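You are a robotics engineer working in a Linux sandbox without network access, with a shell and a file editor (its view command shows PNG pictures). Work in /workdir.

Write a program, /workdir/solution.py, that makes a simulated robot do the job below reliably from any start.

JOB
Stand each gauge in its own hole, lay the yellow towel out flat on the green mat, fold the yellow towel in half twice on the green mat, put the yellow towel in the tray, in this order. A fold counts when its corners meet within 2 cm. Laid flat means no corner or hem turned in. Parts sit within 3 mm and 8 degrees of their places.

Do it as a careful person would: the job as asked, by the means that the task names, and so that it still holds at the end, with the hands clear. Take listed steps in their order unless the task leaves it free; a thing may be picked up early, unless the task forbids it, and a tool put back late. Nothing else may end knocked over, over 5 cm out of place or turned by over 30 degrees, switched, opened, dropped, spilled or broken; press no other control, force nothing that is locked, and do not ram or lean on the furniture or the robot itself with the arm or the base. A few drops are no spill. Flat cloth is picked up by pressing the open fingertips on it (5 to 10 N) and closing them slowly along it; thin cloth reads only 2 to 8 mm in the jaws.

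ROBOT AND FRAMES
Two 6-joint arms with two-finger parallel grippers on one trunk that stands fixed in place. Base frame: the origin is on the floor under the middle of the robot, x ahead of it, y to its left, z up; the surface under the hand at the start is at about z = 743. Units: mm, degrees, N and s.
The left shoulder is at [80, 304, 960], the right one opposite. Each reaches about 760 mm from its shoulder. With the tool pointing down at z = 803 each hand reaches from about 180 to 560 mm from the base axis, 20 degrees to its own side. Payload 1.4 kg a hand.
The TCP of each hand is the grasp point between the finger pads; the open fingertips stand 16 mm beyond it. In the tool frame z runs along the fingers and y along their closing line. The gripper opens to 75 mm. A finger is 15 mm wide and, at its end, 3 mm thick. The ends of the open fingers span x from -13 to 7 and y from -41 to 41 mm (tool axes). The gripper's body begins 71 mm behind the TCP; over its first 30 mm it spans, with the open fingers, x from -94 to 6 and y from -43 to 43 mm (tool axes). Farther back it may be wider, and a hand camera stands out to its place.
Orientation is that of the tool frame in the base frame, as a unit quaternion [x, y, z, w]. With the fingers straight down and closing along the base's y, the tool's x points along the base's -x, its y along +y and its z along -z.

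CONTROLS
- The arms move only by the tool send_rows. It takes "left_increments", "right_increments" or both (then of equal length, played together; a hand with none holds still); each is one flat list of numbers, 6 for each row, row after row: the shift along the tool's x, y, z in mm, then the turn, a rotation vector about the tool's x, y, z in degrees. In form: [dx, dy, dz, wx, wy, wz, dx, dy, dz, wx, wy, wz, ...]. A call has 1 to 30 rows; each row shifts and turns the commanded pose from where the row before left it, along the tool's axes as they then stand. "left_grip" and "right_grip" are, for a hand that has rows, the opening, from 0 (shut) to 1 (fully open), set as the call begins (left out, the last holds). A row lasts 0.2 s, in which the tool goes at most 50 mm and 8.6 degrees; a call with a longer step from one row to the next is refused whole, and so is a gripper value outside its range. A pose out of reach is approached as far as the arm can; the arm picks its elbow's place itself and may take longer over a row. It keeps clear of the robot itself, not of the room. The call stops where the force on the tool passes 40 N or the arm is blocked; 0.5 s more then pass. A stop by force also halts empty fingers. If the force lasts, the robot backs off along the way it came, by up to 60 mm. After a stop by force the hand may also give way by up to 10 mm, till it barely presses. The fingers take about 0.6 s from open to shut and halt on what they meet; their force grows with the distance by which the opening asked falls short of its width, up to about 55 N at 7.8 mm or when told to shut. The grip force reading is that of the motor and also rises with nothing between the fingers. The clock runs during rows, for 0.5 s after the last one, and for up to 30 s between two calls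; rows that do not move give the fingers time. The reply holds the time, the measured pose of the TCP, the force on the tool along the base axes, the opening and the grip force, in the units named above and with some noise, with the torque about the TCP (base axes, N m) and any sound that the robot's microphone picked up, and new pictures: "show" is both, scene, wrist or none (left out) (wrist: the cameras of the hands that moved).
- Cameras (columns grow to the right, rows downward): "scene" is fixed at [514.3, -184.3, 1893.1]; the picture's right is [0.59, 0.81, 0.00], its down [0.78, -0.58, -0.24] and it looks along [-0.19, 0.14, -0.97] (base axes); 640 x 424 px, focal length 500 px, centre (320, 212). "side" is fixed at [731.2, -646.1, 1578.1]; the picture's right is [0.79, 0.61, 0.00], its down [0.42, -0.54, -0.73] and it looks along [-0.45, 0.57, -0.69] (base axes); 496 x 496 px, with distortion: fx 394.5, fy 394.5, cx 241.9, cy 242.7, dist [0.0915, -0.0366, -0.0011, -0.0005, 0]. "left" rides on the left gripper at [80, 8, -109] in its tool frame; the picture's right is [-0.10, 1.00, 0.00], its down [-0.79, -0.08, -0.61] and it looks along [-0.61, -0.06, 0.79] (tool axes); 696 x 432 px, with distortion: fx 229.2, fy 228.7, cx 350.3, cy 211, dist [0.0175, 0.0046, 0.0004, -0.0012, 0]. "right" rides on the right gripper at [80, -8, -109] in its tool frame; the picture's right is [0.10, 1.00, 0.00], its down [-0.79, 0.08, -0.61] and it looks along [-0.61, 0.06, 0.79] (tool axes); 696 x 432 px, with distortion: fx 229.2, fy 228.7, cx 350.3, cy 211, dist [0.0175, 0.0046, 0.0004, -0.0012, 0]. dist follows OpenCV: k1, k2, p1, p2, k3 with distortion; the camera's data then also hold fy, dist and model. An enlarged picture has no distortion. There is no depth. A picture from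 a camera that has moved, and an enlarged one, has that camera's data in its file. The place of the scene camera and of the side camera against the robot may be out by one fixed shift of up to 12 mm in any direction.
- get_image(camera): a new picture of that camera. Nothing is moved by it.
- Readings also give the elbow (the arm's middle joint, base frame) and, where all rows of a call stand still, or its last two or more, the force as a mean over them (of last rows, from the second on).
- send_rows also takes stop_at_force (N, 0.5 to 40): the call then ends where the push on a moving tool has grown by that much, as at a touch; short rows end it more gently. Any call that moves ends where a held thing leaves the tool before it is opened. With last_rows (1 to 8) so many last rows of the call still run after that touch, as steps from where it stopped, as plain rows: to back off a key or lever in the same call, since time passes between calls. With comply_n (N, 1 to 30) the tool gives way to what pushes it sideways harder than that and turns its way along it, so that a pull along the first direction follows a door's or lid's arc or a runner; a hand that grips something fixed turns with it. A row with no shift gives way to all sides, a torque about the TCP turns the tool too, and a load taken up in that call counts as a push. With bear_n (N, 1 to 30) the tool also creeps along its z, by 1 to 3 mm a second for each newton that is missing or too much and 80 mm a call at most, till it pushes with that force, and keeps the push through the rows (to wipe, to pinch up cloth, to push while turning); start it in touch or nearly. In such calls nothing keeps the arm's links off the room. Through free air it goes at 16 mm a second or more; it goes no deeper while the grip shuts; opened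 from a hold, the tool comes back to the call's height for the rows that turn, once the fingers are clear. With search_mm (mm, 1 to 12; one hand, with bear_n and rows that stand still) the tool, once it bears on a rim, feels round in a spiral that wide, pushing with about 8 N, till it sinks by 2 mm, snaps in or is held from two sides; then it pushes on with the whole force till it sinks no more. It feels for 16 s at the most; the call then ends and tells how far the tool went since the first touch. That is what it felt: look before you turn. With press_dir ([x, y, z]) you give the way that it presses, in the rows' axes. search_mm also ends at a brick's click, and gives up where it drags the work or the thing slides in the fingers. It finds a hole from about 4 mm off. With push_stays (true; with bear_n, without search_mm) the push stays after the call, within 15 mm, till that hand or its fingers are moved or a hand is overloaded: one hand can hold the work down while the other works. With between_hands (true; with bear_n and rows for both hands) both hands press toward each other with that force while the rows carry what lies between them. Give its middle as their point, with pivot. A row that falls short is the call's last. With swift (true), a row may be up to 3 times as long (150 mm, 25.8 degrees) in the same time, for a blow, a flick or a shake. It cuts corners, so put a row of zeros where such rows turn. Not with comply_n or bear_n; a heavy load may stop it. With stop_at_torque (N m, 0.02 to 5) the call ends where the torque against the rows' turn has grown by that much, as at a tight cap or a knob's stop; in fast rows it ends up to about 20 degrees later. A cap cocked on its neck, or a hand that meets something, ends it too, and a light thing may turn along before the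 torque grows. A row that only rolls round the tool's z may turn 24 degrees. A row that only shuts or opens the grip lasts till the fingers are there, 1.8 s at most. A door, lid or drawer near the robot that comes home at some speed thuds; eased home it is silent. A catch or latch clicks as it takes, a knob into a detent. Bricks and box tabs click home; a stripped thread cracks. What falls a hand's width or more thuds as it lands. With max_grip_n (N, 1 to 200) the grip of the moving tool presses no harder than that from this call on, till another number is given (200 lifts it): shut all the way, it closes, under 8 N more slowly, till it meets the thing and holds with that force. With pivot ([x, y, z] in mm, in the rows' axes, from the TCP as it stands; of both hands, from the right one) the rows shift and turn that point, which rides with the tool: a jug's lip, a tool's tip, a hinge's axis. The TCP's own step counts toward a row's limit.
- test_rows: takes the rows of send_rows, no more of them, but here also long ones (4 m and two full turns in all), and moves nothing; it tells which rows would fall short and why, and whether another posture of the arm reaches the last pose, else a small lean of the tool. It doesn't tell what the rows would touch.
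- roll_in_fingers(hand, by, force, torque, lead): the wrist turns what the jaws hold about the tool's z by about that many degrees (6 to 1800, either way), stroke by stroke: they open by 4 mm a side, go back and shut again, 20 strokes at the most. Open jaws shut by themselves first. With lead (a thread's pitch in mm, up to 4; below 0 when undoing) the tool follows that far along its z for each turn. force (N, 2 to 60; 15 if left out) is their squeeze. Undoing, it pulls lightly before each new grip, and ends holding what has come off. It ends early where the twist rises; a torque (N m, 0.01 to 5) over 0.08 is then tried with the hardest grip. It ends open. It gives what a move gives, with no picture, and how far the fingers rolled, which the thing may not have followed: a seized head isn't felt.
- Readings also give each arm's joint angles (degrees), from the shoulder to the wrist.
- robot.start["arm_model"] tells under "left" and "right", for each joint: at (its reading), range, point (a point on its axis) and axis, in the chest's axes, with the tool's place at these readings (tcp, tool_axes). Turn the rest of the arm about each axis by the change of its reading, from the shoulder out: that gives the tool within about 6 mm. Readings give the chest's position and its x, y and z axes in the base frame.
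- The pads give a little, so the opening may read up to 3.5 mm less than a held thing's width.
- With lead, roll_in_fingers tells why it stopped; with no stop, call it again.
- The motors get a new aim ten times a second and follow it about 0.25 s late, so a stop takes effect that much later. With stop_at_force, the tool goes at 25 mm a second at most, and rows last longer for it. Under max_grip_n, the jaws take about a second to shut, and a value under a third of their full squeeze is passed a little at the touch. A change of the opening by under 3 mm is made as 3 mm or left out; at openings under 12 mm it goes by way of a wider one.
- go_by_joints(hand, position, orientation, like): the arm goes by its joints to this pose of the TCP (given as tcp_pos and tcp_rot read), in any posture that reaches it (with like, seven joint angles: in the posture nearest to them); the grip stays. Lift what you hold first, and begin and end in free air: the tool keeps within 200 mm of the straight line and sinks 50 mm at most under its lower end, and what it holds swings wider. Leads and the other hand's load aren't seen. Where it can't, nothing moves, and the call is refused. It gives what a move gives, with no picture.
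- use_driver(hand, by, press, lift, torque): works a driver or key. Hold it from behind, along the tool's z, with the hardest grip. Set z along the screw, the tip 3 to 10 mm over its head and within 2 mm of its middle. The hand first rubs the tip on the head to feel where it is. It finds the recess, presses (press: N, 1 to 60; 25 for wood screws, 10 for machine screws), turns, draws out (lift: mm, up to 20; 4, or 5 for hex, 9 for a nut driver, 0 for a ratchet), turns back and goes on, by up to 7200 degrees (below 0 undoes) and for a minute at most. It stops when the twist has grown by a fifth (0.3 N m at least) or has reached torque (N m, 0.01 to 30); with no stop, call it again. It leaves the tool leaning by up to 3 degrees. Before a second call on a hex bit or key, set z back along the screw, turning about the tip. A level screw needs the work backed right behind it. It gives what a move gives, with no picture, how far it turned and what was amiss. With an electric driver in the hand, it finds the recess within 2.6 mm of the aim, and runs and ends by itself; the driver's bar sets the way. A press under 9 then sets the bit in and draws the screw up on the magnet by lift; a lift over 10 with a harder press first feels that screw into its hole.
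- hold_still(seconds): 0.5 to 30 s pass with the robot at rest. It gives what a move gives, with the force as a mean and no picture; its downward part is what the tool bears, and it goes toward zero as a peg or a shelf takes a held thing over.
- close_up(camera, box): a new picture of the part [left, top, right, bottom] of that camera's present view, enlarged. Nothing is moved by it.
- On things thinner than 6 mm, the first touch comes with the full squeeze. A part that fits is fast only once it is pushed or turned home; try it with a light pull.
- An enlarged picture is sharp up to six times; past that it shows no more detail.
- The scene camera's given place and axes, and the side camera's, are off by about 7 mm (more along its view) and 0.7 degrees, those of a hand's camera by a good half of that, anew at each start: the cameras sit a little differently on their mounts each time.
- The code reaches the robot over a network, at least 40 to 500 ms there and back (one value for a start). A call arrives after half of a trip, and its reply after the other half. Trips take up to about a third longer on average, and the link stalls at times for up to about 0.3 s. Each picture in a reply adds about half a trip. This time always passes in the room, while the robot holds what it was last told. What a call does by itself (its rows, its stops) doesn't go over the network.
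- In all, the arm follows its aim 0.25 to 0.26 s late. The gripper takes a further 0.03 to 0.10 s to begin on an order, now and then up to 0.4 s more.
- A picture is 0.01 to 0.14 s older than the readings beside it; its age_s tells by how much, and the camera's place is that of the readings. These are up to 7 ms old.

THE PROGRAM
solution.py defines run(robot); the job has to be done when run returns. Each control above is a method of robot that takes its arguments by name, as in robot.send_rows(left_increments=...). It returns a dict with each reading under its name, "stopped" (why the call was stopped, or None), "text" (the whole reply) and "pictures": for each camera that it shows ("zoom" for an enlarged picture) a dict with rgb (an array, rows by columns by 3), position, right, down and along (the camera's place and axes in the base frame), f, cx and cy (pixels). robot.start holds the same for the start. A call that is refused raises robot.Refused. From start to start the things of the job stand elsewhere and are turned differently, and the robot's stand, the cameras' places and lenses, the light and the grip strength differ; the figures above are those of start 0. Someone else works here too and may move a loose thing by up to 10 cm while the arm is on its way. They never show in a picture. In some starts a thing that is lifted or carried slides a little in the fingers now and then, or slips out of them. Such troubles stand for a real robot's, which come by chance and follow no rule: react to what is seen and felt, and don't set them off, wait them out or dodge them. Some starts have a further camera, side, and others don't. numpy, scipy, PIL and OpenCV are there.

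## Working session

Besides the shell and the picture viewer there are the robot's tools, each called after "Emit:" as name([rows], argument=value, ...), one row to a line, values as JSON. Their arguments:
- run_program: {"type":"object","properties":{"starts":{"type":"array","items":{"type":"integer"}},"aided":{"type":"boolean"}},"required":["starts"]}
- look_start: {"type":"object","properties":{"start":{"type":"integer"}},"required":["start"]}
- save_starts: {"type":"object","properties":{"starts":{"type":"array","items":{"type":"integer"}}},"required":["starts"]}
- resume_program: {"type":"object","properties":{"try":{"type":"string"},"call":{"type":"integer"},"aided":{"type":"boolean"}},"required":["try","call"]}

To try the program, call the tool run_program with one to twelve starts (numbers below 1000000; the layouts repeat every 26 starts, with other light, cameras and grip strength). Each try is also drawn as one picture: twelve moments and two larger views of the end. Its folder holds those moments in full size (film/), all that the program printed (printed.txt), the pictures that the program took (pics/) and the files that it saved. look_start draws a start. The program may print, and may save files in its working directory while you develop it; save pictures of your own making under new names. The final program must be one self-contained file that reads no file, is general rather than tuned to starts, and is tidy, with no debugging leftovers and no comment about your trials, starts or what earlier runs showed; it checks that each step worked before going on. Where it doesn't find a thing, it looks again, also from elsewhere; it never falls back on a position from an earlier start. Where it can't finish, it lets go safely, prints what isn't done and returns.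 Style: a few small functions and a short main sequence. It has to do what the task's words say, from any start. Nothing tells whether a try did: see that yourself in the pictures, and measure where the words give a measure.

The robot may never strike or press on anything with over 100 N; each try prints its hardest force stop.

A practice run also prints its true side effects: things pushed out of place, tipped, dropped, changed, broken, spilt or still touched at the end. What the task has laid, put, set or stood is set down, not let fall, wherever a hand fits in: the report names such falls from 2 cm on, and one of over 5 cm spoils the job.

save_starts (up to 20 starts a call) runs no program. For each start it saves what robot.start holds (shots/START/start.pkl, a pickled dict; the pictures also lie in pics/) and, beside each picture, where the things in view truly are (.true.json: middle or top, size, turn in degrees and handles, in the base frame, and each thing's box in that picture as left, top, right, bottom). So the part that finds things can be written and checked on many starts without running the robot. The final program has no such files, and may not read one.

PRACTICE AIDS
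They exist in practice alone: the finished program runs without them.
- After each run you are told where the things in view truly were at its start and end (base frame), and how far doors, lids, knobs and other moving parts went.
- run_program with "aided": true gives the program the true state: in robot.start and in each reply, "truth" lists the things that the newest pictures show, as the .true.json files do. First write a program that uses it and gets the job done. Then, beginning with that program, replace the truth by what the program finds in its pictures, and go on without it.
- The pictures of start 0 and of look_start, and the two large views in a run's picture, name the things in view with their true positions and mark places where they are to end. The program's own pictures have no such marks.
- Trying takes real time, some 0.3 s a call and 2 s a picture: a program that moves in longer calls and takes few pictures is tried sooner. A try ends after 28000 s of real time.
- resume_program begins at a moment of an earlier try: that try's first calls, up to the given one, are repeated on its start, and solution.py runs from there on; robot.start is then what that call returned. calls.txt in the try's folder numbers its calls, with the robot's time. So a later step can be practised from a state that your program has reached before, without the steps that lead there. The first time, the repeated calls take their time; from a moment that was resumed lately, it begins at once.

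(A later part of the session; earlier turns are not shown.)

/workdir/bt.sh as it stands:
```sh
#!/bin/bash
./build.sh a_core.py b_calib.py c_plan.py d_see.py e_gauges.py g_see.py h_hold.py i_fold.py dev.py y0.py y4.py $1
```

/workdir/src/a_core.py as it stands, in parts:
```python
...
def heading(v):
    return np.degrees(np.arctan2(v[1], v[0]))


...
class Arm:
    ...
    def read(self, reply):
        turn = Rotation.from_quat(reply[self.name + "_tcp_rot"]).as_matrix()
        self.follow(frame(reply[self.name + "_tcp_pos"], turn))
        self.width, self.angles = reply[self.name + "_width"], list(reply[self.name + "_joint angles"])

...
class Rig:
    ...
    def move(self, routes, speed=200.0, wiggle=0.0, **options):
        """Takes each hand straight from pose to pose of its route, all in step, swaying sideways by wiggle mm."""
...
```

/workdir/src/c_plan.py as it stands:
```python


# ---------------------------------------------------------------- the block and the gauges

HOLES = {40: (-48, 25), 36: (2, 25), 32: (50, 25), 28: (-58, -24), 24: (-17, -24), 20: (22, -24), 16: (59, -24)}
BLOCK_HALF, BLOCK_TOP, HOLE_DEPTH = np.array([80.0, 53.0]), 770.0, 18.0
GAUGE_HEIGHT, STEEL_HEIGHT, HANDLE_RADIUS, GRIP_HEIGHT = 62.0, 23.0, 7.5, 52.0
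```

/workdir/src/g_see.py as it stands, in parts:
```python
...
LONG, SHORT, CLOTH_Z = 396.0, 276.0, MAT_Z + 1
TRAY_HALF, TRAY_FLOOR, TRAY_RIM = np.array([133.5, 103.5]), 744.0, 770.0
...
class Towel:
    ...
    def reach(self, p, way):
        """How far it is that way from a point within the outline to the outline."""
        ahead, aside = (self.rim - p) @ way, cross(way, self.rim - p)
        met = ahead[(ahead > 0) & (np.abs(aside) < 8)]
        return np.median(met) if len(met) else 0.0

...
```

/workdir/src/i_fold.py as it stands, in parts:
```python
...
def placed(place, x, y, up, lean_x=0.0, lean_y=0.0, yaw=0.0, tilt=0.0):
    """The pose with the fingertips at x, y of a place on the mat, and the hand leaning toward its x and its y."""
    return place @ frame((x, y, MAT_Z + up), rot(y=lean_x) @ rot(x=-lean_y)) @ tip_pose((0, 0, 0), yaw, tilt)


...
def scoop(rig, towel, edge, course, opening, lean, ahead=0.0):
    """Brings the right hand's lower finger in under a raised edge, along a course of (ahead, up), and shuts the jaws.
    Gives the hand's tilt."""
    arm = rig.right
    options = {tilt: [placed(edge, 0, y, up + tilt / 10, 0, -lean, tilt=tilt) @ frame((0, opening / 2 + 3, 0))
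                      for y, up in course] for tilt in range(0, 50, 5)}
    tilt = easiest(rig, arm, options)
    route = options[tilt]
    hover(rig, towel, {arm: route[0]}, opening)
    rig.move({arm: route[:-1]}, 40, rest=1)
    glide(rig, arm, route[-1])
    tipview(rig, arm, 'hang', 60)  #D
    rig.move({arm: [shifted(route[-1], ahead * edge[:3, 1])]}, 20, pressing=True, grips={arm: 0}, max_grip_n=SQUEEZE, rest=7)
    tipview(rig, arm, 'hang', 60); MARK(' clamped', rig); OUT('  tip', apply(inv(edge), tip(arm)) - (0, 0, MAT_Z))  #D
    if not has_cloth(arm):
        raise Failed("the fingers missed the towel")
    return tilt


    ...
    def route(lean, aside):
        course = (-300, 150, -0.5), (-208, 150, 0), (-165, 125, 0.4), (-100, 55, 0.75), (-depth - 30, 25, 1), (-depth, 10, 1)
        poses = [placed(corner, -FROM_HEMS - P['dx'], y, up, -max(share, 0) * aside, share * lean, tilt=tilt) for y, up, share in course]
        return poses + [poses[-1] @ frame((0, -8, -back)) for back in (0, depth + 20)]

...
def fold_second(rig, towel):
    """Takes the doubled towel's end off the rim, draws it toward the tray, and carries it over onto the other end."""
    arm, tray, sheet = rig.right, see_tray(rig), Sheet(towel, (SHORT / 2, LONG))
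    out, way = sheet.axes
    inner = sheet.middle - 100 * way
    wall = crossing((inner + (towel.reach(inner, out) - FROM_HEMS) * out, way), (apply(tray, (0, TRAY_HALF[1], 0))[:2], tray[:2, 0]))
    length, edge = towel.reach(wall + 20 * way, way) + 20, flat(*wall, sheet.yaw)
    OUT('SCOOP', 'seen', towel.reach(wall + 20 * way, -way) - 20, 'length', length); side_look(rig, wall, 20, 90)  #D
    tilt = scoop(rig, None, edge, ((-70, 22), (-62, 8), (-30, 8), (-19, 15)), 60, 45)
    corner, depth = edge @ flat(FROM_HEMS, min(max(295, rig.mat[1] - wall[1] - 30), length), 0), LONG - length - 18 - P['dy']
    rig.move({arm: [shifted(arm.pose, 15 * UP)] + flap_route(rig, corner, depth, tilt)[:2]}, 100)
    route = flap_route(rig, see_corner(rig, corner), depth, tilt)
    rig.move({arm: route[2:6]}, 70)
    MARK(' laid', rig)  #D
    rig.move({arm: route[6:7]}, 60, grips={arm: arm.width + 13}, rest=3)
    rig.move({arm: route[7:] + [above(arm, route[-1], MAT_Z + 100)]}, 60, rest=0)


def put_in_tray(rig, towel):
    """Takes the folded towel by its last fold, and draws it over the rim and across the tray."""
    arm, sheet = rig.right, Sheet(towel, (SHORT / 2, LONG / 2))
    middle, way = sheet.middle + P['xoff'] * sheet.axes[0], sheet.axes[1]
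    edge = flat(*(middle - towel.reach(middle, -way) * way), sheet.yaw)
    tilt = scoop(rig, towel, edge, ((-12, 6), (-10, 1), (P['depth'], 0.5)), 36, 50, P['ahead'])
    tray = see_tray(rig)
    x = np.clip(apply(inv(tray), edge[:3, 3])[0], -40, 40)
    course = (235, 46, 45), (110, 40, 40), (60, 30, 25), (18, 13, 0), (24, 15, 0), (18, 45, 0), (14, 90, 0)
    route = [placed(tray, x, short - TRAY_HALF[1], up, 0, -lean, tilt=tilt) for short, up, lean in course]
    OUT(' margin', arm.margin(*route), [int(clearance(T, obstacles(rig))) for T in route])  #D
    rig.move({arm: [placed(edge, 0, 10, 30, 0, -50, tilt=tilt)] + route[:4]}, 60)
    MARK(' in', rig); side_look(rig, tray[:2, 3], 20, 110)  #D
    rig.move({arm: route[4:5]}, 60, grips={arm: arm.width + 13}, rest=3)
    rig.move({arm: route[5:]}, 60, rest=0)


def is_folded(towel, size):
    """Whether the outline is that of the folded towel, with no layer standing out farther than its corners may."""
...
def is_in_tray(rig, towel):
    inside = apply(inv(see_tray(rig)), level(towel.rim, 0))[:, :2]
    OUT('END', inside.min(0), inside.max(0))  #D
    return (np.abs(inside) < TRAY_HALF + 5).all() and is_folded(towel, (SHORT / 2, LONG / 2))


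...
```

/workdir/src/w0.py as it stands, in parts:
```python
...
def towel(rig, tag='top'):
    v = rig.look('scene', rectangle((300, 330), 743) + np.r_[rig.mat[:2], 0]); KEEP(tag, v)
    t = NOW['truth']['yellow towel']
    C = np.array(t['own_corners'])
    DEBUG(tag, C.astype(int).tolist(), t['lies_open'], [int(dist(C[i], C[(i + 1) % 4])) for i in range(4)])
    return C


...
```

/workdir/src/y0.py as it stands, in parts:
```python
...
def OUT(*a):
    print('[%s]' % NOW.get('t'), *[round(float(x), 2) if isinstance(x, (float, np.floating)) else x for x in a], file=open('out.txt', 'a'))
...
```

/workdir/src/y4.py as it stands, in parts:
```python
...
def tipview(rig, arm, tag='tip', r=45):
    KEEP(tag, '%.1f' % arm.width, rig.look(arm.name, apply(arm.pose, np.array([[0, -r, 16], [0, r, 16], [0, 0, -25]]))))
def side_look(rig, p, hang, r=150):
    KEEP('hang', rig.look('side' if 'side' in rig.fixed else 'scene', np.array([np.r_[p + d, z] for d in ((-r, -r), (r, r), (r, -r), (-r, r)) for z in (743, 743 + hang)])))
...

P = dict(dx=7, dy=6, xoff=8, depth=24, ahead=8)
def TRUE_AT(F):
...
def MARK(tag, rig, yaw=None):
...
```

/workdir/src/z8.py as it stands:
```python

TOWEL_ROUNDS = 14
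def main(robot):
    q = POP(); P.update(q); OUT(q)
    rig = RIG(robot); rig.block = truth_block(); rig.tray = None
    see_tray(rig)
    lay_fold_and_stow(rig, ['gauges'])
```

View /workdir/v/a.png

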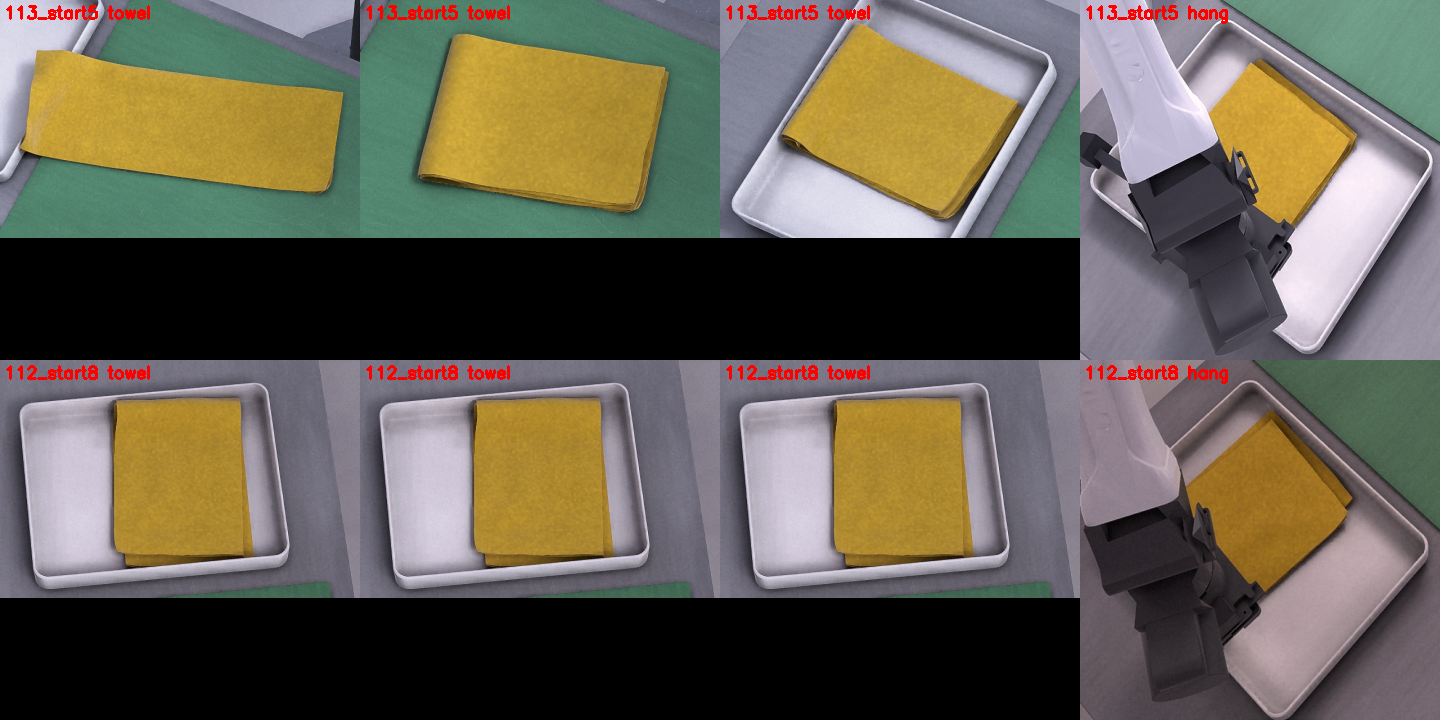

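```bash
cd /workdir && python - <<'E'
s=open('src/i_fold.py').read()
s=s.replace("(18, 13, 0), (24, 15, 0), (18, 45, 0), (14, 90, 0)","(26, 13, 0), (30, 15, 0), (24, 45, 0), (18, 90, 0)")
s=s.replace("""    rig.move({arm: [placed(edge, 0, 10, 30, 0, -50, tilt=tilt)] + route[:4]}, 60)
    MARK(' in', rig); side""","""    rig.move({arm: [placed(edge, 0, 10, 30, 0, -50, tilt=tilt)]}, 60); MARK(' up', rig)  #D
    rig.move({arm: route[:2]}, 60); MARK(' over', rig, heading(tray[:, 0]))  #D
    rig.move({arm: route[2:4]}, 60)
    MARK(' in', rig); side""")
s=s.replace("return (np.abs(inside) < TRAY_HALF + 5).all() and is_folded(towel, (SHORT / 2, LONG / 2))","return is_folded(towel, (SHORT / 2, LONG / 2)) and (np.abs(inside) < TRAY_HALF + 15).all()")
s=s.replace("OUT('SCOOP', 'seen', towel.reach(wall + 20 * way, -way) - 20, 'length', length); side_look(rig, wall, 20, 90)  #D","OUT('SCOOP', 'seen', towel.reach(wall + 20 * way, -way) - 20, 'length', length)  #D")
s=s.replace("    tipview(rig, arm, 'hang', 60)  #D\n","")
open('src/i_fold.py','w').write(s)
s=open('src/y4.py').read()
s=s.replace("P = dict(dx=7, dy=6, xoff=8, depth=24, ahead=8)","P = dict(dx=6, dy=9, xoff=8, depth=24, ahead=8, once=1)")
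open('src/y4.py','w').write(s)
E
./bt.sh z8.py; : > queue.txt
```

```text
(no output)
```

Emit:
run_program(starts=[13,14,15,16,17,18,19,20,21,22,23,24], aided=true)

```text
start 13: the program ran to its end; ended at 335 s after 146 calls; force stops 0; side effects: none; picture: runs/114_start13/film.png
truly, at the start (base frame, mm): oak block middle [553.0, 317.0, 755.0], turned 92.0 degrees; sixteen millimetre gauge middle [440.0, 242.0, 771.0], turned -73.0 degrees; twenty millimetre gauge middle [310.0, 320.0, 771.0], turned 160.0 degrees; twenty-four millimetre gauge middle [392.0, 318.0, 771.0], turned 79.0 degrees; twenty-eight millimetre gauge middle [457.0, 431.0, 771.0], turned -36.0 degrees; thirty-two millimetre gauge middle [310.0, 250.0, 771.0], turned 96.0 degrees; thirty-six millimetre gauge middle [358.0, 398.0, 771.0], turned -135.0 degrees; forty millimetre gauge middle [450.0, 342.0, 771.0], turned 140.0 degrees; yellow towel middle [435.0, -195.0, 763.0], its own corners [[442.0, -240.0, 744.0], [541.0, -229.0, 744.0], [540.0, -217.0, 744.0], [363.0, -87.0, 744.0]], 27% lying open; green mat top [555.0, -50.0, 743.0], turned -90.0 degrees; tray top [470.0, -435.0, 744.0], turned -90.0 degrees
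truly, at the end (base frame, mm): oak block middle [553.0, 317.0, 755.0], turned 92.0 degrees; sixteen millimetre gauge middle [440.0, 242.0, 771.0], turned -73.0 degrees; twenty millimetre gauge middle [310.0, 320.0, 771.0], turned 160.0 degrees; twenty-four millimetre gauge middle [392.0, 318.0, 771.0], turned 79.0 degrees; twenty-eight millimetre gauge middle [457.0, 431.0, 771.0], turned -36.0 degrees; thirty-two millimetre gauge middle [310.0, 250.0, 771.0], turned 96.0 degrees; thirty-six millimetre gauge middle [358.0, 398.0, 771.0], turned -135.0 degrees; forty millimetre gauge middle [450.0, 342.0, 771.0], turned 140.0 degrees; yellow towel middle [447.0, -441.0, 748.0], its own corners [[507.0, -358.0, 764.0], [506.0, -360.0, 760.0], [511.0, -352.0, 750.0], [507.0, -345.0, 753.0]], 25% lying open; green mat top [555.0, -50.0, 743.0], turned -90.0 degrees; tray top [470.0, -435.0, 744.0], turned -90.0 degrees; tray middle [470.0, -435.0, 755.0], turned -90.0 degrees
[17 26s] calib [556.6 -50.3   0.1] 0.72 5 5
real 648 cpu 9

start 14: the program ran to its end; ended at 681 s after 322 calls; force stops 0; side effects: none; picture: runs/114_start14/film.png
truly, at the start (base frame, mm): oak block middle [480.0, 310.0, 755.0], turned -90.0 degrees; sixteen millimetre gauge middle [331.0, 239.0, 771.0], turned 147.0 degrees; twenty millimetre gauge middle [354.0, 301.0, 771.0], turned -41.0 degrees; twenty-four millimetre gauge middle [447.0, 463.0, 771.0], turned -56.0 degrees; twenty-eight millimetre gauge middle [229.0, 248.0, 771.0], turned -18.0 degrees; thirty-two millimetre gauge middle [360.0, 461.0, 771.0], turned -87.0 degrees; thirty-six millimetre gauge middle [217.0, 347.0, 771.0], turned -41.0 degrees; forty millimetre gauge middle [287.0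, 422.0, 771.0], turned 168.0 degrees; yellow towel middle [275.0, -215.0, 760.0], its own corners [[267.0, -260.0, 744.0], [363.0, -304.0, 771.0], [371.0, -223.0, 744.0], [193.0, -87.0, 743.0]], 30% lying open; green mat top [455.0, -50.0, 743.0], turned -90.0 degrees; tray top [370.0, -435.0, 744.0], turned -90.0 degrees
truly, at the end (base frame, mm): oak block middle [480.0, 310.0, 755.0], turned -90.0 degrees; sixteen millimetre gauge middle [400.0, 278.0, 748.0], turned 48.0 degrees; twenty millimetre gauge middle [354.0, 301.0, 771.0], turned -41.0 degrees; twenty-four millimetre gauge middle [447.0, 463.0, 771.0], turned -56.0 degrees; twenty-eight millimetre gauge middle [229.0, 248.0, 771.0], turned -18.0 degrees; thirty-two millimetre gauge middle [360.0, 461.0, 771.0], turned -87.0 degrees; thirty-six millimetre gauge middle [217.0, 347.0, 771.0], turned -41.0 degrees; forty millimetre gauge middle [287.0, 422.0, 771.0], turned 168.0 degrees; yellow towel middle [422.0, -18.0, 745.0], its own corners [[287.0, -215.0, 745.0], [547.0, -203.0, 744.0], [556.0, 161.0, 759.0], [316.0, 160.0, 744.0]], 98% lying open; green mat top [455.0, -50.0, 743.0], turned -90.0 degrees; tray top [370.0, -435.0, 744.0], turned -90.0 degrees; tray middle [370.0, -435.0, 755.0], turned -90.0 degrees
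[17 25s] calib [456.5 -50.4  -0.2] 0.74 5 5
CRASH Failed('the towel would not take its shape') [('run', 1960), ('main', 2073), ('lay_fold_and_stow', 1915)]
real 1207 cpu 15

start 15: the program ran to its end; ended at 794 s after 377 calls; force stops 0; side effects: none; picture: runs/114_start15/film.png
truly, at the start (base frame, mm): oak block middle [641.0, 312.0, 755.0], turned -149.0 degrees; sixteen millimetre gauge middle [409.0, 396.0, 771.0], turned 61.0 degrees; twenty millimetre gauge middle [343.0, 198.0, 771.0], turned 134.0 degrees; twenty-four millimetre gauge middle [461.0, 402.0, 771.0], turned -132.0 degrees; twenty-eight millimetre gauge middle [320.0, 360.0, 771.0], turned 30.0 degrees; thirty-two millimetre gauge middle [397.0, 245.0, 771.0], turned -168.0 degrees; thirty-six millimetre gauge middle [464.0, 263.0, 771.0], turned -72.0 degrees; forty millimetre gauge middle [571.0, 440.0, 771.0], turned -113.0 degrees; yellow towel middle [341.0, -259.0, 761.0], its own corners [[319.0, -291.0, 744.0], [315.0, -402.0, 784.0], [371.0, -271.0, 779.0], [273.0, -161.0, 747.0]], 29% lying open; green mat top [555.0, -100.0, 743.0], turned -90.0 degrees; tray top [470.0, -485.0, 744.0], turned -90.0 degrees; tray middle [470.0, -485.0, 755.0], turned -90.0 degrees
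truly, at the end (base frame, mm): oak block middle [557.0, 319.0, 755.0], turned -153.0 degrees; sixteen millimetre gauge middle [409.0, 396.0, 771.0], turned 61.0 degrees; twenty millimetre gauge middle [343.0, 198.0, 771.0], turned 134.0 degrees; twenty-four millimetre gauge middle [461.0, 402.0, 771.0], turned -132.0 degrees; twenty-eight millimetre gauge middle [320.0, 360.0, 771.0], turned 30.0 degrees; thirty-two millimetre gauge middle [394.0, 242.0, 771.0], turned -170.0 degrees; thirty-six millimetre gauge middle [464.0, 263.0, 771.0], turned -72.0 degrees; forty millimetre gauge middle [571.0, 440.0, 771.0], turned -113.0 degrees; yellow towel middle [429.0, -167.0, 750.0], its own corners [[447.0, -46.0, 744.0], [458.0, -53.0, 750.0], [460.0, -54.0, 751.0], [493.0, -191.0, 744.0]], 29% lying open; green mat top [555.0, -100.0, 743.0], turned -90.0 degrees; tray top [470.0, -485.0, 744.0], turned -90.0 degrees
[17 21s] calib [ 556.2 -100.3    0.2] 0.66 5 5
[69 139s] STOPPED stopped in row 8 (left hand): the arm was blocked; the commanded pose is now the measured one
CRASH Failed('the towel would not take its shape') [('run', 1960), ('main', 2073), ('lay_fold_and_stow', 1915)]
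real 1498 cpu 19

start 16: the program ran to its end; ended at 625 s after 303 calls; force stops 0; side effects: none; picture: runs/114_start16/film.png
truly, at the start (base frame, mm): oak block middle [639.0, 259.0, 755.0], turned 136.0 degrees; sixteen millimetre gauge middle [361.0, 229.0, 771.0], turned -38.0 degrees; twenty millimetre gauge middle [303.0, 198.0, 771.0], turned 21.0 degrees; twenty-four millimetre gauge middle [476.0, 416.0, 771.0], turned 136.0 degrees; twenty-eight millimetre gauge middle [528.0, 446.0, 771.0], turned -130.0 degrees; thirty-two millimetre gauge middle [425.0, 320.0, 771.0], turned 65.0 degrees; thirty-six millimetre gauge middle [412.0, 209.0, 771.0], turned 164.0 degrees; forty millimetre gauge middle [487.0, 249.0, 771.0], turned -88.0 degrees; yellow towel middle [377.0, -183.0, 764.0], its own corners [[352.0, -234.0, 744.0], [488.0, -223.0, 750.0], [464.0, -162.0, 744.0], [279.0, -76.0, 741.0]], 27% lying open; green mat top [555.0, -100.0, 743.0], turned -90.0 degrees; tray top [470.0, -485.0, 744.0], turned -90.0 degrees
truly, at the end (base frame, mm): oak block middle [639.0, 259.0, 755.0], turned 136.0 degrees; sixteen millimetre gauge middle [361.0, 229.0, 771.0], turned -38.0 degrees; twenty millimetre gauge middle [303.0, 198.0, 771.0], turned 21.0 degrees; twenty-four millimetre gauge middle [476.0, 416.0, 771.0], turned 136.0 degrees; twenty-eight millimetre gauge middle [528.0, 446.0, 771.0], turned -130.0 degrees; thirty-two millimetre gauge middle [425.0, 320.0, 771.0], turned 65.0 degrees; thirty-six millimetre gauge middle [412.0, 209.0, 771.0], turned 164.0 degrees; forty millimetre gauge middle [487.0, 249.0, 771.0], turned -88.0 degrees; yellow towel middle [456.0, -480.0, 751.0], its own corners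 [[530.0, -422.0, 748.0], [520.0, -429.0, 763.0], [528.0, -392.0, 778.0], [507.0, -410.0, 762.0]], 24% lying open; green mat top [555.0, -100.0, 743.0], turned -90.0 degrees; tray top [452.0, -492.0, 744.0], turned -90.0 degrees; tray middle [452.0, -492.0, 755.0], turned -90.0 degrees
[17 21s] calib [ 556.  -100.4   -0.3] 0.66 5 5
real 1173 cpu 15

start 17: the program ran to its end; ended at 393 s after 200 calls; force stops 0; side effects: none; picture: runs/114_start17/film.png
truly, at the start (base frame, mm): oak block middle [550.0, 379.0, 755.0], turned 5.0 degrees; sixteen millimetre gauge middle [303.0, 321.0, 771.0], turned 169.0 degrees; twenty millimetre gauge middle [479.0, 287.0, 771.0], turned 136.0 degrees; twenty-four millimetre gauge middle [335.0, 502.0, 771.0], turned 30.0 degrees; twenty-eight millimetre gauge middle [250.0, 307.0, 771.0], turned -156.0 degrees; thirty-two millimetre gauge middle [575.0, 277.0, 771.0], turned 25.0 degrees; thirty-six millimetre gauge middle [224.0, 382.0, 771.0], turned -24.0 degrees; forty millimetre gauge middle [352.0, 406.0, 771.0], turned -81.0 degrees; yellow towel middle [295.0, -172.0, 764.0], its own corners [[267.0, -184.0, 744.0], [298.0, -278.0, 768.0], [289.0, -227.0, 779.0], [191.0, -38.0, 744.0]], 28% lying open; green mat top [455.0, 0.0, 743.0], turned -90.0 degrees; tray top [370.0, -385.0, 744.0], turned -90.0 degrees; tray middle [370.0, -385.0, 755.0], turned -90.0 degrees
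truly, at the end (base frame, mm): oak block middle [550.0, 379.0, 755.0], turned 5.0 degrees; sixteen millimetre gauge middle [303.0, 321.0, 771.0], turned 169.0 degrees; twenty millimetre gauge middle [479.0, 287.0, 771.0], turned 136.0 degrees; twenty-four millimetre gauge middle [335.0, 502.0, 771.0], turned 30.0 degrees; twenty-eight millimetre gauge middle [250.0, 307.0, 771.0], turned -156.0 degrees; thirty-two millimetre gauge middle [575.0, 277.0, 771.0], turned 25.0 degrees; thirty-six millimetre gauge middle [224.0, 382.0, 771.0], turned -24.0 degrees; forty millimetre gauge middle [352.0, 406.0, 771.0], turned -81.0 degrees; yellow towel middle [415.0, -381.0, 749.0], its own corners [[480.0, -302.0, 749.0], [482.0, -318.0, 750.0], [482.0, -284.0, 761.0], [477.0, -301.0, 757.0]], 27% lying open; green mat top [455.0, 0.0, 743.0], turned -90.0 degrees; tray top [370.0, -385.0, 744.0], turned -90.0 degrees; tray middle [370.0, -385.0, 755.0], turned -90.0 degrees
[17 22s] calib [457.   -0.6   0.1] 1.51 5 5
real 731 cpu 11

start 18: the program ran to its end; ended at 605 s after 252 calls; force stops 0; side effects: none; picture: runs/114_start18/film.png
truly, at the start (base frame, mm): oak block middle [654.0, 356.0, 755.0], turned 4.0 degrees; sixteen millimetre gauge middle [326.0, 376.0, 771.0], turned -113.0 degrees; twenty millimetre gauge middle [506.0, 305.0, 771.0], turned 110.0 degrees; twenty-four millimetre gauge middle [402.0, 252.0, 771.0], turned 33.0 degrees; twenty-eight millimetre gauge middle [395.0, 340.0, 771.0], turned 58.0 degrees; thirty-two millimetre gauge middle [411.0, 416.0, 771.0], turned 69.0 degrees; thirty-six millimetre gauge middle [311.0, 284.0, 771.0], turned -136.0 degrees; forty millimetre gauge middle [575.0,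 499.0, 771.0], turned -34.0 degrees; yellow towel middle [402.0, -143.0, 766.0], its own corners [[401.0, -181.0, 744.0], [500.0, -185.0, 784.0], [496.0, -116.0, 744.0], [310.0, -54.0, 744.0]], 23% lying open; green mat top [555.0, -50.0, 743.0], turned -90.0 degrees; tray top [470.0, -435.0, 744.0], turned -90.0 degrees; tray middle [470.0, -435.0, 755.0], turned -90.0 degrees
truly, at the end (base frame, mm): oak block middle [654.0, 356.0, 755.0], turned 4.0 degrees; sixteen millimetre gauge middle [326.0, 376.0, 771.0], turned -113.0 degrees; twenty millimetre gauge middle [506.0, 305.0, 771.0], turned 110.0 degrees; twenty-four millimetre gauge middle [402.0, 252.0, 771.0], turned 33.0 degrees; twenty-eight millimetre gauge middle [395.0, 340.0, 771.0], turned 58.0 degrees; thirty-two millimetre gauge middle [411.0, 416.0, 771.0], turned 69.0 degrees; thirty-six millimetre gauge middle [311.0, 284.0, 771.0], turned -136.0 degrees; forty millimetre gauge middle [575.0, 499.0, 771.0], turned -34.0 degrees; yellow towel middle [445.0, -440.0, 748.0], its own corners [[505.0, -348.0, 747.0], [506.0, -347.0, 745.0], [507.0, -349.0, 760.0], [507.0, -350.0, 758.0]], 25% lying open; green mat top [555.0, -50.0, 743.0], turned -90.0 degrees; tray top [470.0, -435.0, 744.0], turned -90.0 degrees; tray middle [470.0, -435.0, 755.0], turned -90.0 degrees
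[17 27s] calib [555.8 -49.2   0.3] 0.63 5 5
real 1231 cpu 14

start 19: the program ran to its end; ended at 291 s after 139 calls; force stops 0; side effects: pg tray is still touched; shop towel is still touched; picture: runs/114_start19/film.png
truly, at the start (base frame, mm): oak block middle [602.0, 281.0, 755.0], turned -19.0 degrees; sixteen millimetre gauge middle [362.0, 372.0, 771.0], turned 145.0 degrees; twenty millimetre gauge middle [465.0, 163.0, 771.0], turned -115.0 degrees; twenty-four millimetre gauge middle [549.0, 158.0, 771.0], turned -159.0 degrees; twenty-eight millimetre gauge middle [358.0, 247.0, 771.0], turned 152.0 degrees; thirty-two millimetre gauge middle [295.0, 219.0, 771.0], turned -92.0 degrees; thirty-six millimetre gauge middle [412.0, 197.0, 771.0], turned 1.0 degrees; forty millimetre gauge middle [616.0, 154.0, 771.0], turned -11.0 degrees; yellow towel middle [363.0, -211.0, 762.0], its own corners [[369.0, -260.0, 744.0], [465.0, -249.0, 744.0], [446.0, -249.0, 749.0], [289.0, -58.0, 744.0]], 31% lying open; green mat top [555.0, -150.0, 743.0], turned -90.0 degrees; tray top [470.0, -535.0, 744.0], turned -90.0 degrees
truly, at the end (base frame, mm): oak block middle [602.0, 281.0, 755.0], turned -19.0 degrees; sixteen millimetre gauge middle [362.0, 372.0, 771.0], turned 145.0 degrees; twenty millimetre gauge middle [465.0, 163.0, 771.0], turned -115.0 degrees; twenty-four millimetre gauge middle [549.0, 158.0, 771.0], turned -159.0 degrees; twenty-eight millimetre gauge middle [358.0, 247.0, 771.0], turned 152.0 degrees; thirty-two millimetre gauge middle [295.0, 219.0, 771.0], turned -92.0 degrees; thirty-six millimetre gauge middle [412.0, 197.0, 771.0], turned 1.0 degrees; forty millimetre gauge middle [616.0,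 154.0, 771.0], turned -11.0 degrees; yellow towel middle [449.0, -454.0, 758.0], its own corners [[471.0, -447.0, 747.0], [487.0, -493.0, 773.0], [522.0, -365.0, 755.0], [517.0, -361.0, 754.0]], 22% lying open; green mat top [555.0, -150.0, 743.0], turned -90.0 degrees; tray top [465.0, -577.0, 744.0], turned -93.0 degrees; tray middle [465.0, -577.0, 755.0], turned -93.0 degrees
[17 21s] calib [ 556.7 -149.7    0.1] 0.72 5 5
[35 56s] STOPPED stopped in row 9 (right hand): the held thing left the tool; the commanded pose is now the measured one
[137 289s] refused it found no way there; nothing moved
[138 291s] held back dict_values([np.float64(41.725409088765346)])
real 600 cpu 9

start 20: the program ran to its end; ended at 867 s after 402 calls; force stops 0; side effects: none; picture: runs/114_start20/film.png
truly, at the start (base frame, mm): oak block middle [712.0, 334.0, 755.0], turned 16.0 degrees; sixteen millimetre gauge middle [353.0, 384.0, 771.0], turned 157.0 degrees; twenty millimetre gauge middle [357.0, 318.0, 771.0], turned 133.0 degrees; twenty-four millimetre gauge middle [567.0, 433.0, 771.0], turned -64.0 degrees; twenty-eight millimetre gauge middle [503.0, 395.0, 771.0], turned -7.0 degrees; thirty-two millimetre gauge middle [360.0, 442.0, 771.0], turned -31.0 degrees; thirty-six millimetre gauge middle [410.0, 261.0, 771.0], turned 115.0 degrees; forty millimetre gauge middle [487.0, 273.0, 771.0], turned -135.0 degrees; yellow towel middle [409.0, -160.0, 763.0], its own corners [[421.0, -202.0, 744.0], [522.0, -185.0, 744.0], [536.0, -138.0, 744.0], [307.0, -67.0, 744.0]], 29% lying open; green mat top [555.0, -50.0, 743.0], turned -90.0 degrees; tray top [470.0, -435.0, 744.0], turned -90.0 degrees
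truly, at the end (base frame, mm): oak block middle [712.0, 334.0, 755.0], turned 16.0 degrees; sixteen millimetre gauge middle [353.0, 384.0, 771.0], turned 157.0 degrees; twenty millimetre gauge middle [357.0, 318.0, 771.0], turned 133.0 degrees; twenty-four millimetre gauge middle [567.0, 433.0, 771.0], turned -64.0 degrees; twenty-eight millimetre gauge middle [503.0, 395.0, 771.0], turned -7.0 degrees; thirty-two millimetre gauge middle [360.0, 442.0, 771.0], turned -31.0 degrees; thirty-six millimetre gauge middle [502.0, 171.0, 761.0], turned 7.0 degrees; forty millimetre gauge middle [487.0, 273.0, 771.0], turned -135.0 degrees; yellow towel middle [451.0, 2.0, 747.0], its own corners [[574.0, 190.0, 759.0], [352.0, 169.0, 744.0], [311.0, -186.0, 754.0], [578.0, -186.0, 744.0]], 93% lying open; green mat top [555.0, -50.0, 743.0], turned -90.0 degrees; tray top [470.0, -435.0, 744.0], turned -90.0 degrees; tray middle [470.0, -435.0, 755.0], turned -90.0 degrees
[17 24s] calib [557.8 -49.7   0.1] 0.67 5 5
[210 443s] STOPPED stopped in row 3 (left hand): the held thing left the tool; the commanded pose is now the measured one
[210 443s] NOTE heard thud
CRASH Failed('the towel would not take its shape') [('run', 1960), ('main', 2073), ('lay_fold_and_stow', 1915)]
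real 1487 cpu 18

start 21: the program ran to its end; ended at 553 s after 269 calls; force stops 0; side effects: none; picture: runs/114_start21/film.png
truly, at the start (base frame, mm): oak block middle [641.0, 298.0, 755.0], turned -139.0 degrees; sixteen millimetre gauge middle [316.0, 264.0, 771.0], turned 17.0 degrees; twenty millimetre gauge middle [375.0, 238.0, 771.0], turned -155.0 degrees; twenty-four millimetre gauge middle [466.0, 347.0, 771.0], turned -46.0 degrees; twenty-eight millimetre gauge middle [422.0, 399.0, 771.0], turned -29.0 degrees; thirty-two millimetre gauge middle [458.0, 259.0, 771.0], turned -6.0 degrees; thirty-six millimetre gauge middle [374.0, 339.0, 771.0], turned 162.0 degrees; forty millimetre gauge middle [275.0, 338.0, 771.0], turned -12.0 degrees; yellow towel middle [305.0, -127.0, 764.0], its own corners [[293.0, -176.0, 748.0], [398.0, -192.0, 744.0], [414.0, -125.0, 744.0], [266.0, -23.0, 744.0]], 27% lying open; green mat top [505.0, -50.0, 743.0], turned -90.0 degrees; tray top [420.0, -435.0, 744.0], turned -90.0 degrees
truly, at the end (base frame, mm): oak block middle [641.0, 298.0, 755.0], turned -139.0 degrees; sixteen millimetre gauge middle [316.0, 264.0, 771.0], turned 17.0 degrees; twenty millimetre gauge middle [375.0, 238.0, 771.0], turned -155.0 degrees; twenty-four millimetre gauge middle [466.0, 347.0, 771.0], turned -46.0 degrees; twenty-eight millimetre gauge middle [422.0, 399.0, 771.0], turned -29.0 degrees; thirty-two millimetre gauge middle [458.0, 259.0, 771.0], turned -6.0 degrees; thirty-six millimetre gauge middle [374.0, 339.0, 771.0], turned 162.0 degrees; forty millimetre gauge middle [275.0, 338.0, 771.0], turned -12.0 degrees; yellow towel middle [404.0, -443.0, 751.0], its own corners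 [[443.0, -368.0, 749.0], [505.0, -457.0, 745.0], [459.0, -341.0, 760.0], [468.0, -348.0, 745.0]], 28% lying open; green mat top [505.0, -50.0, 743.0], turned -90.0 degrees; tray top [420.0, -435.0, 744.0], turned -90.0 degrees; tray middle [420.0, -435.0, 755.0], turned -90.0 degrees
[17 21s] calib [507.1 -50.9   0. ] 0.67 5 5
[63 114s] STOPPED stopped in row 4 (right hand): the held thing left the tool; the commanded pose is now the measured one
real 1110 cpu 16

start 22: the program ran to its end; ended at 503 s after 244 calls; force stops 0; side effects: none; picture: runs/114_start22/film.png
truly, at the start (base frame, mm): oak block middle [550.0, 321.0, 755.0], turned -159.0 degrees; sixteen millimetre gauge middle [337.0, 336.0, 771.0], turned -86.0 degrees; twenty millimetre gauge middle [267.0, 456.0, 771.0], turned 85.0 degrees; twenty-four millimetre gauge middle [511.0, 461.0, 771.0], turned 112.0 degrees; twenty-eight millimetre gauge middle [400.0, 309.0, 771.0], turned -157.0 degrees; thirty-two millimetre gauge middle [388.0, 229.0, 771.0], turned -91.0 degrees; thirty-six millimetre gauge middle [222.0, 383.0, 771.0], turned 133.0 degrees; forty millimetre gauge middle [285.0, 285.0, 771.0], turned 21.0 degrees; yellow towel middle [277.0, -191.0, 767.0], its own corners [[254.0, -233.0, 744.0], [335.0, -275.0, 772.0], [363.0, -218.0, 744.0], [239.0, -61.0, 744.0]], 25% lying open; green mat top [455.0, -50.0, 743.0], turned -90.0 degrees; tray top [370.0, -435.0, 744.0], turned -90.0 degrees
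truly, at the end (base frame, mm): oak block middle [550.0, 321.0, 755.0], turned -159.0 degrees; sixteen millimetre gauge middle [337.0, 336.0, 771.0], turned -86.0 degrees; twenty millimetre gauge middle [267.0, 456.0, 771.0], turned 85.0 degrees; twenty-four millimetre gauge middle [511.0, 461.0, 771.0], turned 112.0 degrees; twenty-eight millimetre gauge middle [400.0, 309.0, 771.0], turned -157.0 degrees; thirty-two millimetre gauge middle [388.0, 229.0, 771.0], turned -91.0 degrees; thirty-six millimetre gauge middle [222.0, 383.0, 771.0], turned 133.0 degrees; forty millimetre gauge middle [285.0, 285.0, 771.0], turned 21.0 degrees; yellow towel middle [410.0, -458.0, 752.0], its own corners [[465.0, -366.0, 765.0], [408.0, -390.0, 748.0], [481.0, -390.0, 761.0], [465.0, -389.0, 749.0]], 25% lying open; green mat top [455.0, -50.0, 743.0], turned -90.0 degrees; tray top [370.0, -435.0, 744.0], turned -90.0 degrees; tray middle [370.0, -435.0, 755.0], turned -90.0 degrees
[17 22s] calib [458.2 -50.4   0.1] 2.57 5 5
real 1015 cpu 14

start 23: the program ran to its end; ended at 510 s after 251 calls; force stops 0; side effects: pg on the floor; shop towel is still touched; picture: runs/114_start23/film.png
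truly, at the start (base frame, mm): oak block middle [568.0, 266.0, 755.0], turned 87.0 degrees; sixteen millimetre gauge middle [384.0, 198.0, 771.0], turned -172.0 degrees; twenty millimetre gauge middle [386.0, 322.0, 771.0], turned -122.0 degrees; twenty-four millimetre gauge middle [328.0, 260.0, 771.0], turned 106.0 degrees; twenty-eight millimetre gauge middle [392.0, 251.0, 771.0], turned 43.0 degrees; thirty-two millimetre gauge middle [470.0, 313.0, 771.0], turned -13.0 degrees; thirty-six millimetre gauge middle [487.0, 420.0, 771.0], turned -60.0 degrees; forty millimetre gauge middle [330.0, 315.0, 771.0], turned -19.0 degrees; yellow towel middle [325.0, -245.0, 761.0], its own corners [[323.0, -290.0, 744.0], [423.0, -296.0, 744.0], [457.0, -248.0, 744.0], [264.0, -126.0, 730.0]], 29% lying open; green mat top [555.0, -100.0, 743.0], turned -90.0 degrees; tray top [470.0, -485.0, 744.0], turned -90.0 degrees
truly, at the end (base frame, mm): oak block middle [568.0, 266.0, 755.0], turned 87.0 degrees; sixteen millimetre gauge middle [255.0, 165.0, 8.0], turned 65.0 degrees; twenty millimetre gauge middle [386.0, 322.0, 771.0], turned -122.0 degrees; twenty-four millimetre gauge middle [328.0, 260.0, 771.0], turned 106.0 degrees; twenty-eight millimetre gauge middle [393.0, 251.0, 771.0], turned 43.0 degrees; thirty-two millimetre gauge middle [470.0, 313.0, 771.0], turned -13.0 degrees; thirty-six millimetre gauge middle [487.0, 420.0, 771.0], turned -60.0 degrees; forty millimetre gauge middle [330.0, 315.0, 771.0], turned -19.0 degrees; yellow towel middle [481.0, -423.0, 756.0], its own corners [[528.0, -318.0, 752.0], [525.0, -321.0, 744.0], [536.0, -349.0, 777.0], [516.0, -367.0, 772.0]], 26% lying open; green mat top [555.0, -100.0, 743.0], turned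 -90.0 degrees; tray top [470.0, -485.0, 744.0], turned -90.0 degrees; tray middle [470.0, -485.0, 755.0], turned -90.0 degrees
[17 21s] calib [ 556.4 -101.5   -0.1] 0.79 5 5
[133 261s] NOTE heard thud
[251 510s] held back dict_values([np.float64(15.513959229421957)])
real 872 cpu 12

start 24: the program ran to its end; ended at 435 s after 197 calls; force stops 0; side effects: none; picture: runs/114_start24/film.png
truly, at the start (base frame, mm): oak block middle [618.0, 367.0, 755.0], turned 105.0 degrees; sixteen millimetre gauge middle [373.0, 470.0, 771.0], turned 168.0 degrees; twenty millimetre gauge middle [250.0, 310.0, 771.0], turned -94.0 degrees; twenty-four millimetre gauge middle [446.0, 297.0, 771.0], turned -175.0 degrees; twenty-eight millimetre gauge middle [326.0, 430.0, 771.0], turned 32.0 degrees; thirty-two millimetre gauge middle [449.0, 438.0, 771.0], turned -175.0 degrees; thirty-six millimetre gauge middle [324.0, 341.0, 771.0], turned 141.0 degrees; forty millimetre gauge middle [391.0, 397.0, 771.0], turned 87.0 degrees; yellow towel middle [326.0, -134.0, 765.0], its own corners [[309.0, -179.0, 744.0], [405.0, -208.0, 744.0], [421.0, -183.0, 744.0], [280.0, -5.0, 744.0]], 26% lying open; green mat top [505.0, 0.0, 743.0], turned -90.0 degrees; tray top [420.0, -385.0, 744.0], turned -90.0 degrees; tray middle [420.0, -385.0, 755.0], turned -90.0 degrees
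truly, at the end (base frame, mm): oak block middle [618.0, 367.0, 755.0], turned 105.0 degrees; sixteen millimetre gauge middle [373.0, 470.0, 771.0], turned 168.0 degrees; twenty millimetre gauge middle [250.0, 310.0, 771.0], turned -94.0 degrees; twenty-four millimetre gauge middle [446.0, 297.0, 771.0], turned -175.0 degrees; twenty-eight millimetre gauge middle [326.0, 430.0, 771.0], turned 32.0 degrees; thirty-two millimetre gauge middle [449.0, 438.0, 771.0], turned -175.0 degrees; thirty-six millimetre gauge middle [324.0, 341.0, 771.0], turned 141.0 degrees; forty millimetre gauge middle [391.0, 397.0, 771.0], turned 87.0 degrees; yellow towel middle [401.0, -399.0, 750.0], its own corners [[467.0, -314.0, 754.0], [466.0, -311.0, 751.0], [465.0, -320.0, 759.0], [467.0, -316.0, 758.0]], 24% lying open; green mat top [505.0, 0.0, 743.0], turned -90.0 degrees; tray top [420.0, -385.0, 744.0], turned -90.0 degrees; tray middle [420.0, -385.0, 755.0], turned -90.0 degrees
[17 25s] calib [506.5   0.3  -0.1] 0.7 5 5
[20 31s] side [-13.7   1.9  -6.1  -0.    0.3  -0.4] 0.54 221
[54 111s] STOPPED stopped in row 5 (left hand): the held thing left the tool; the commanded pose is now the measured one
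real 787 cpu 12
```

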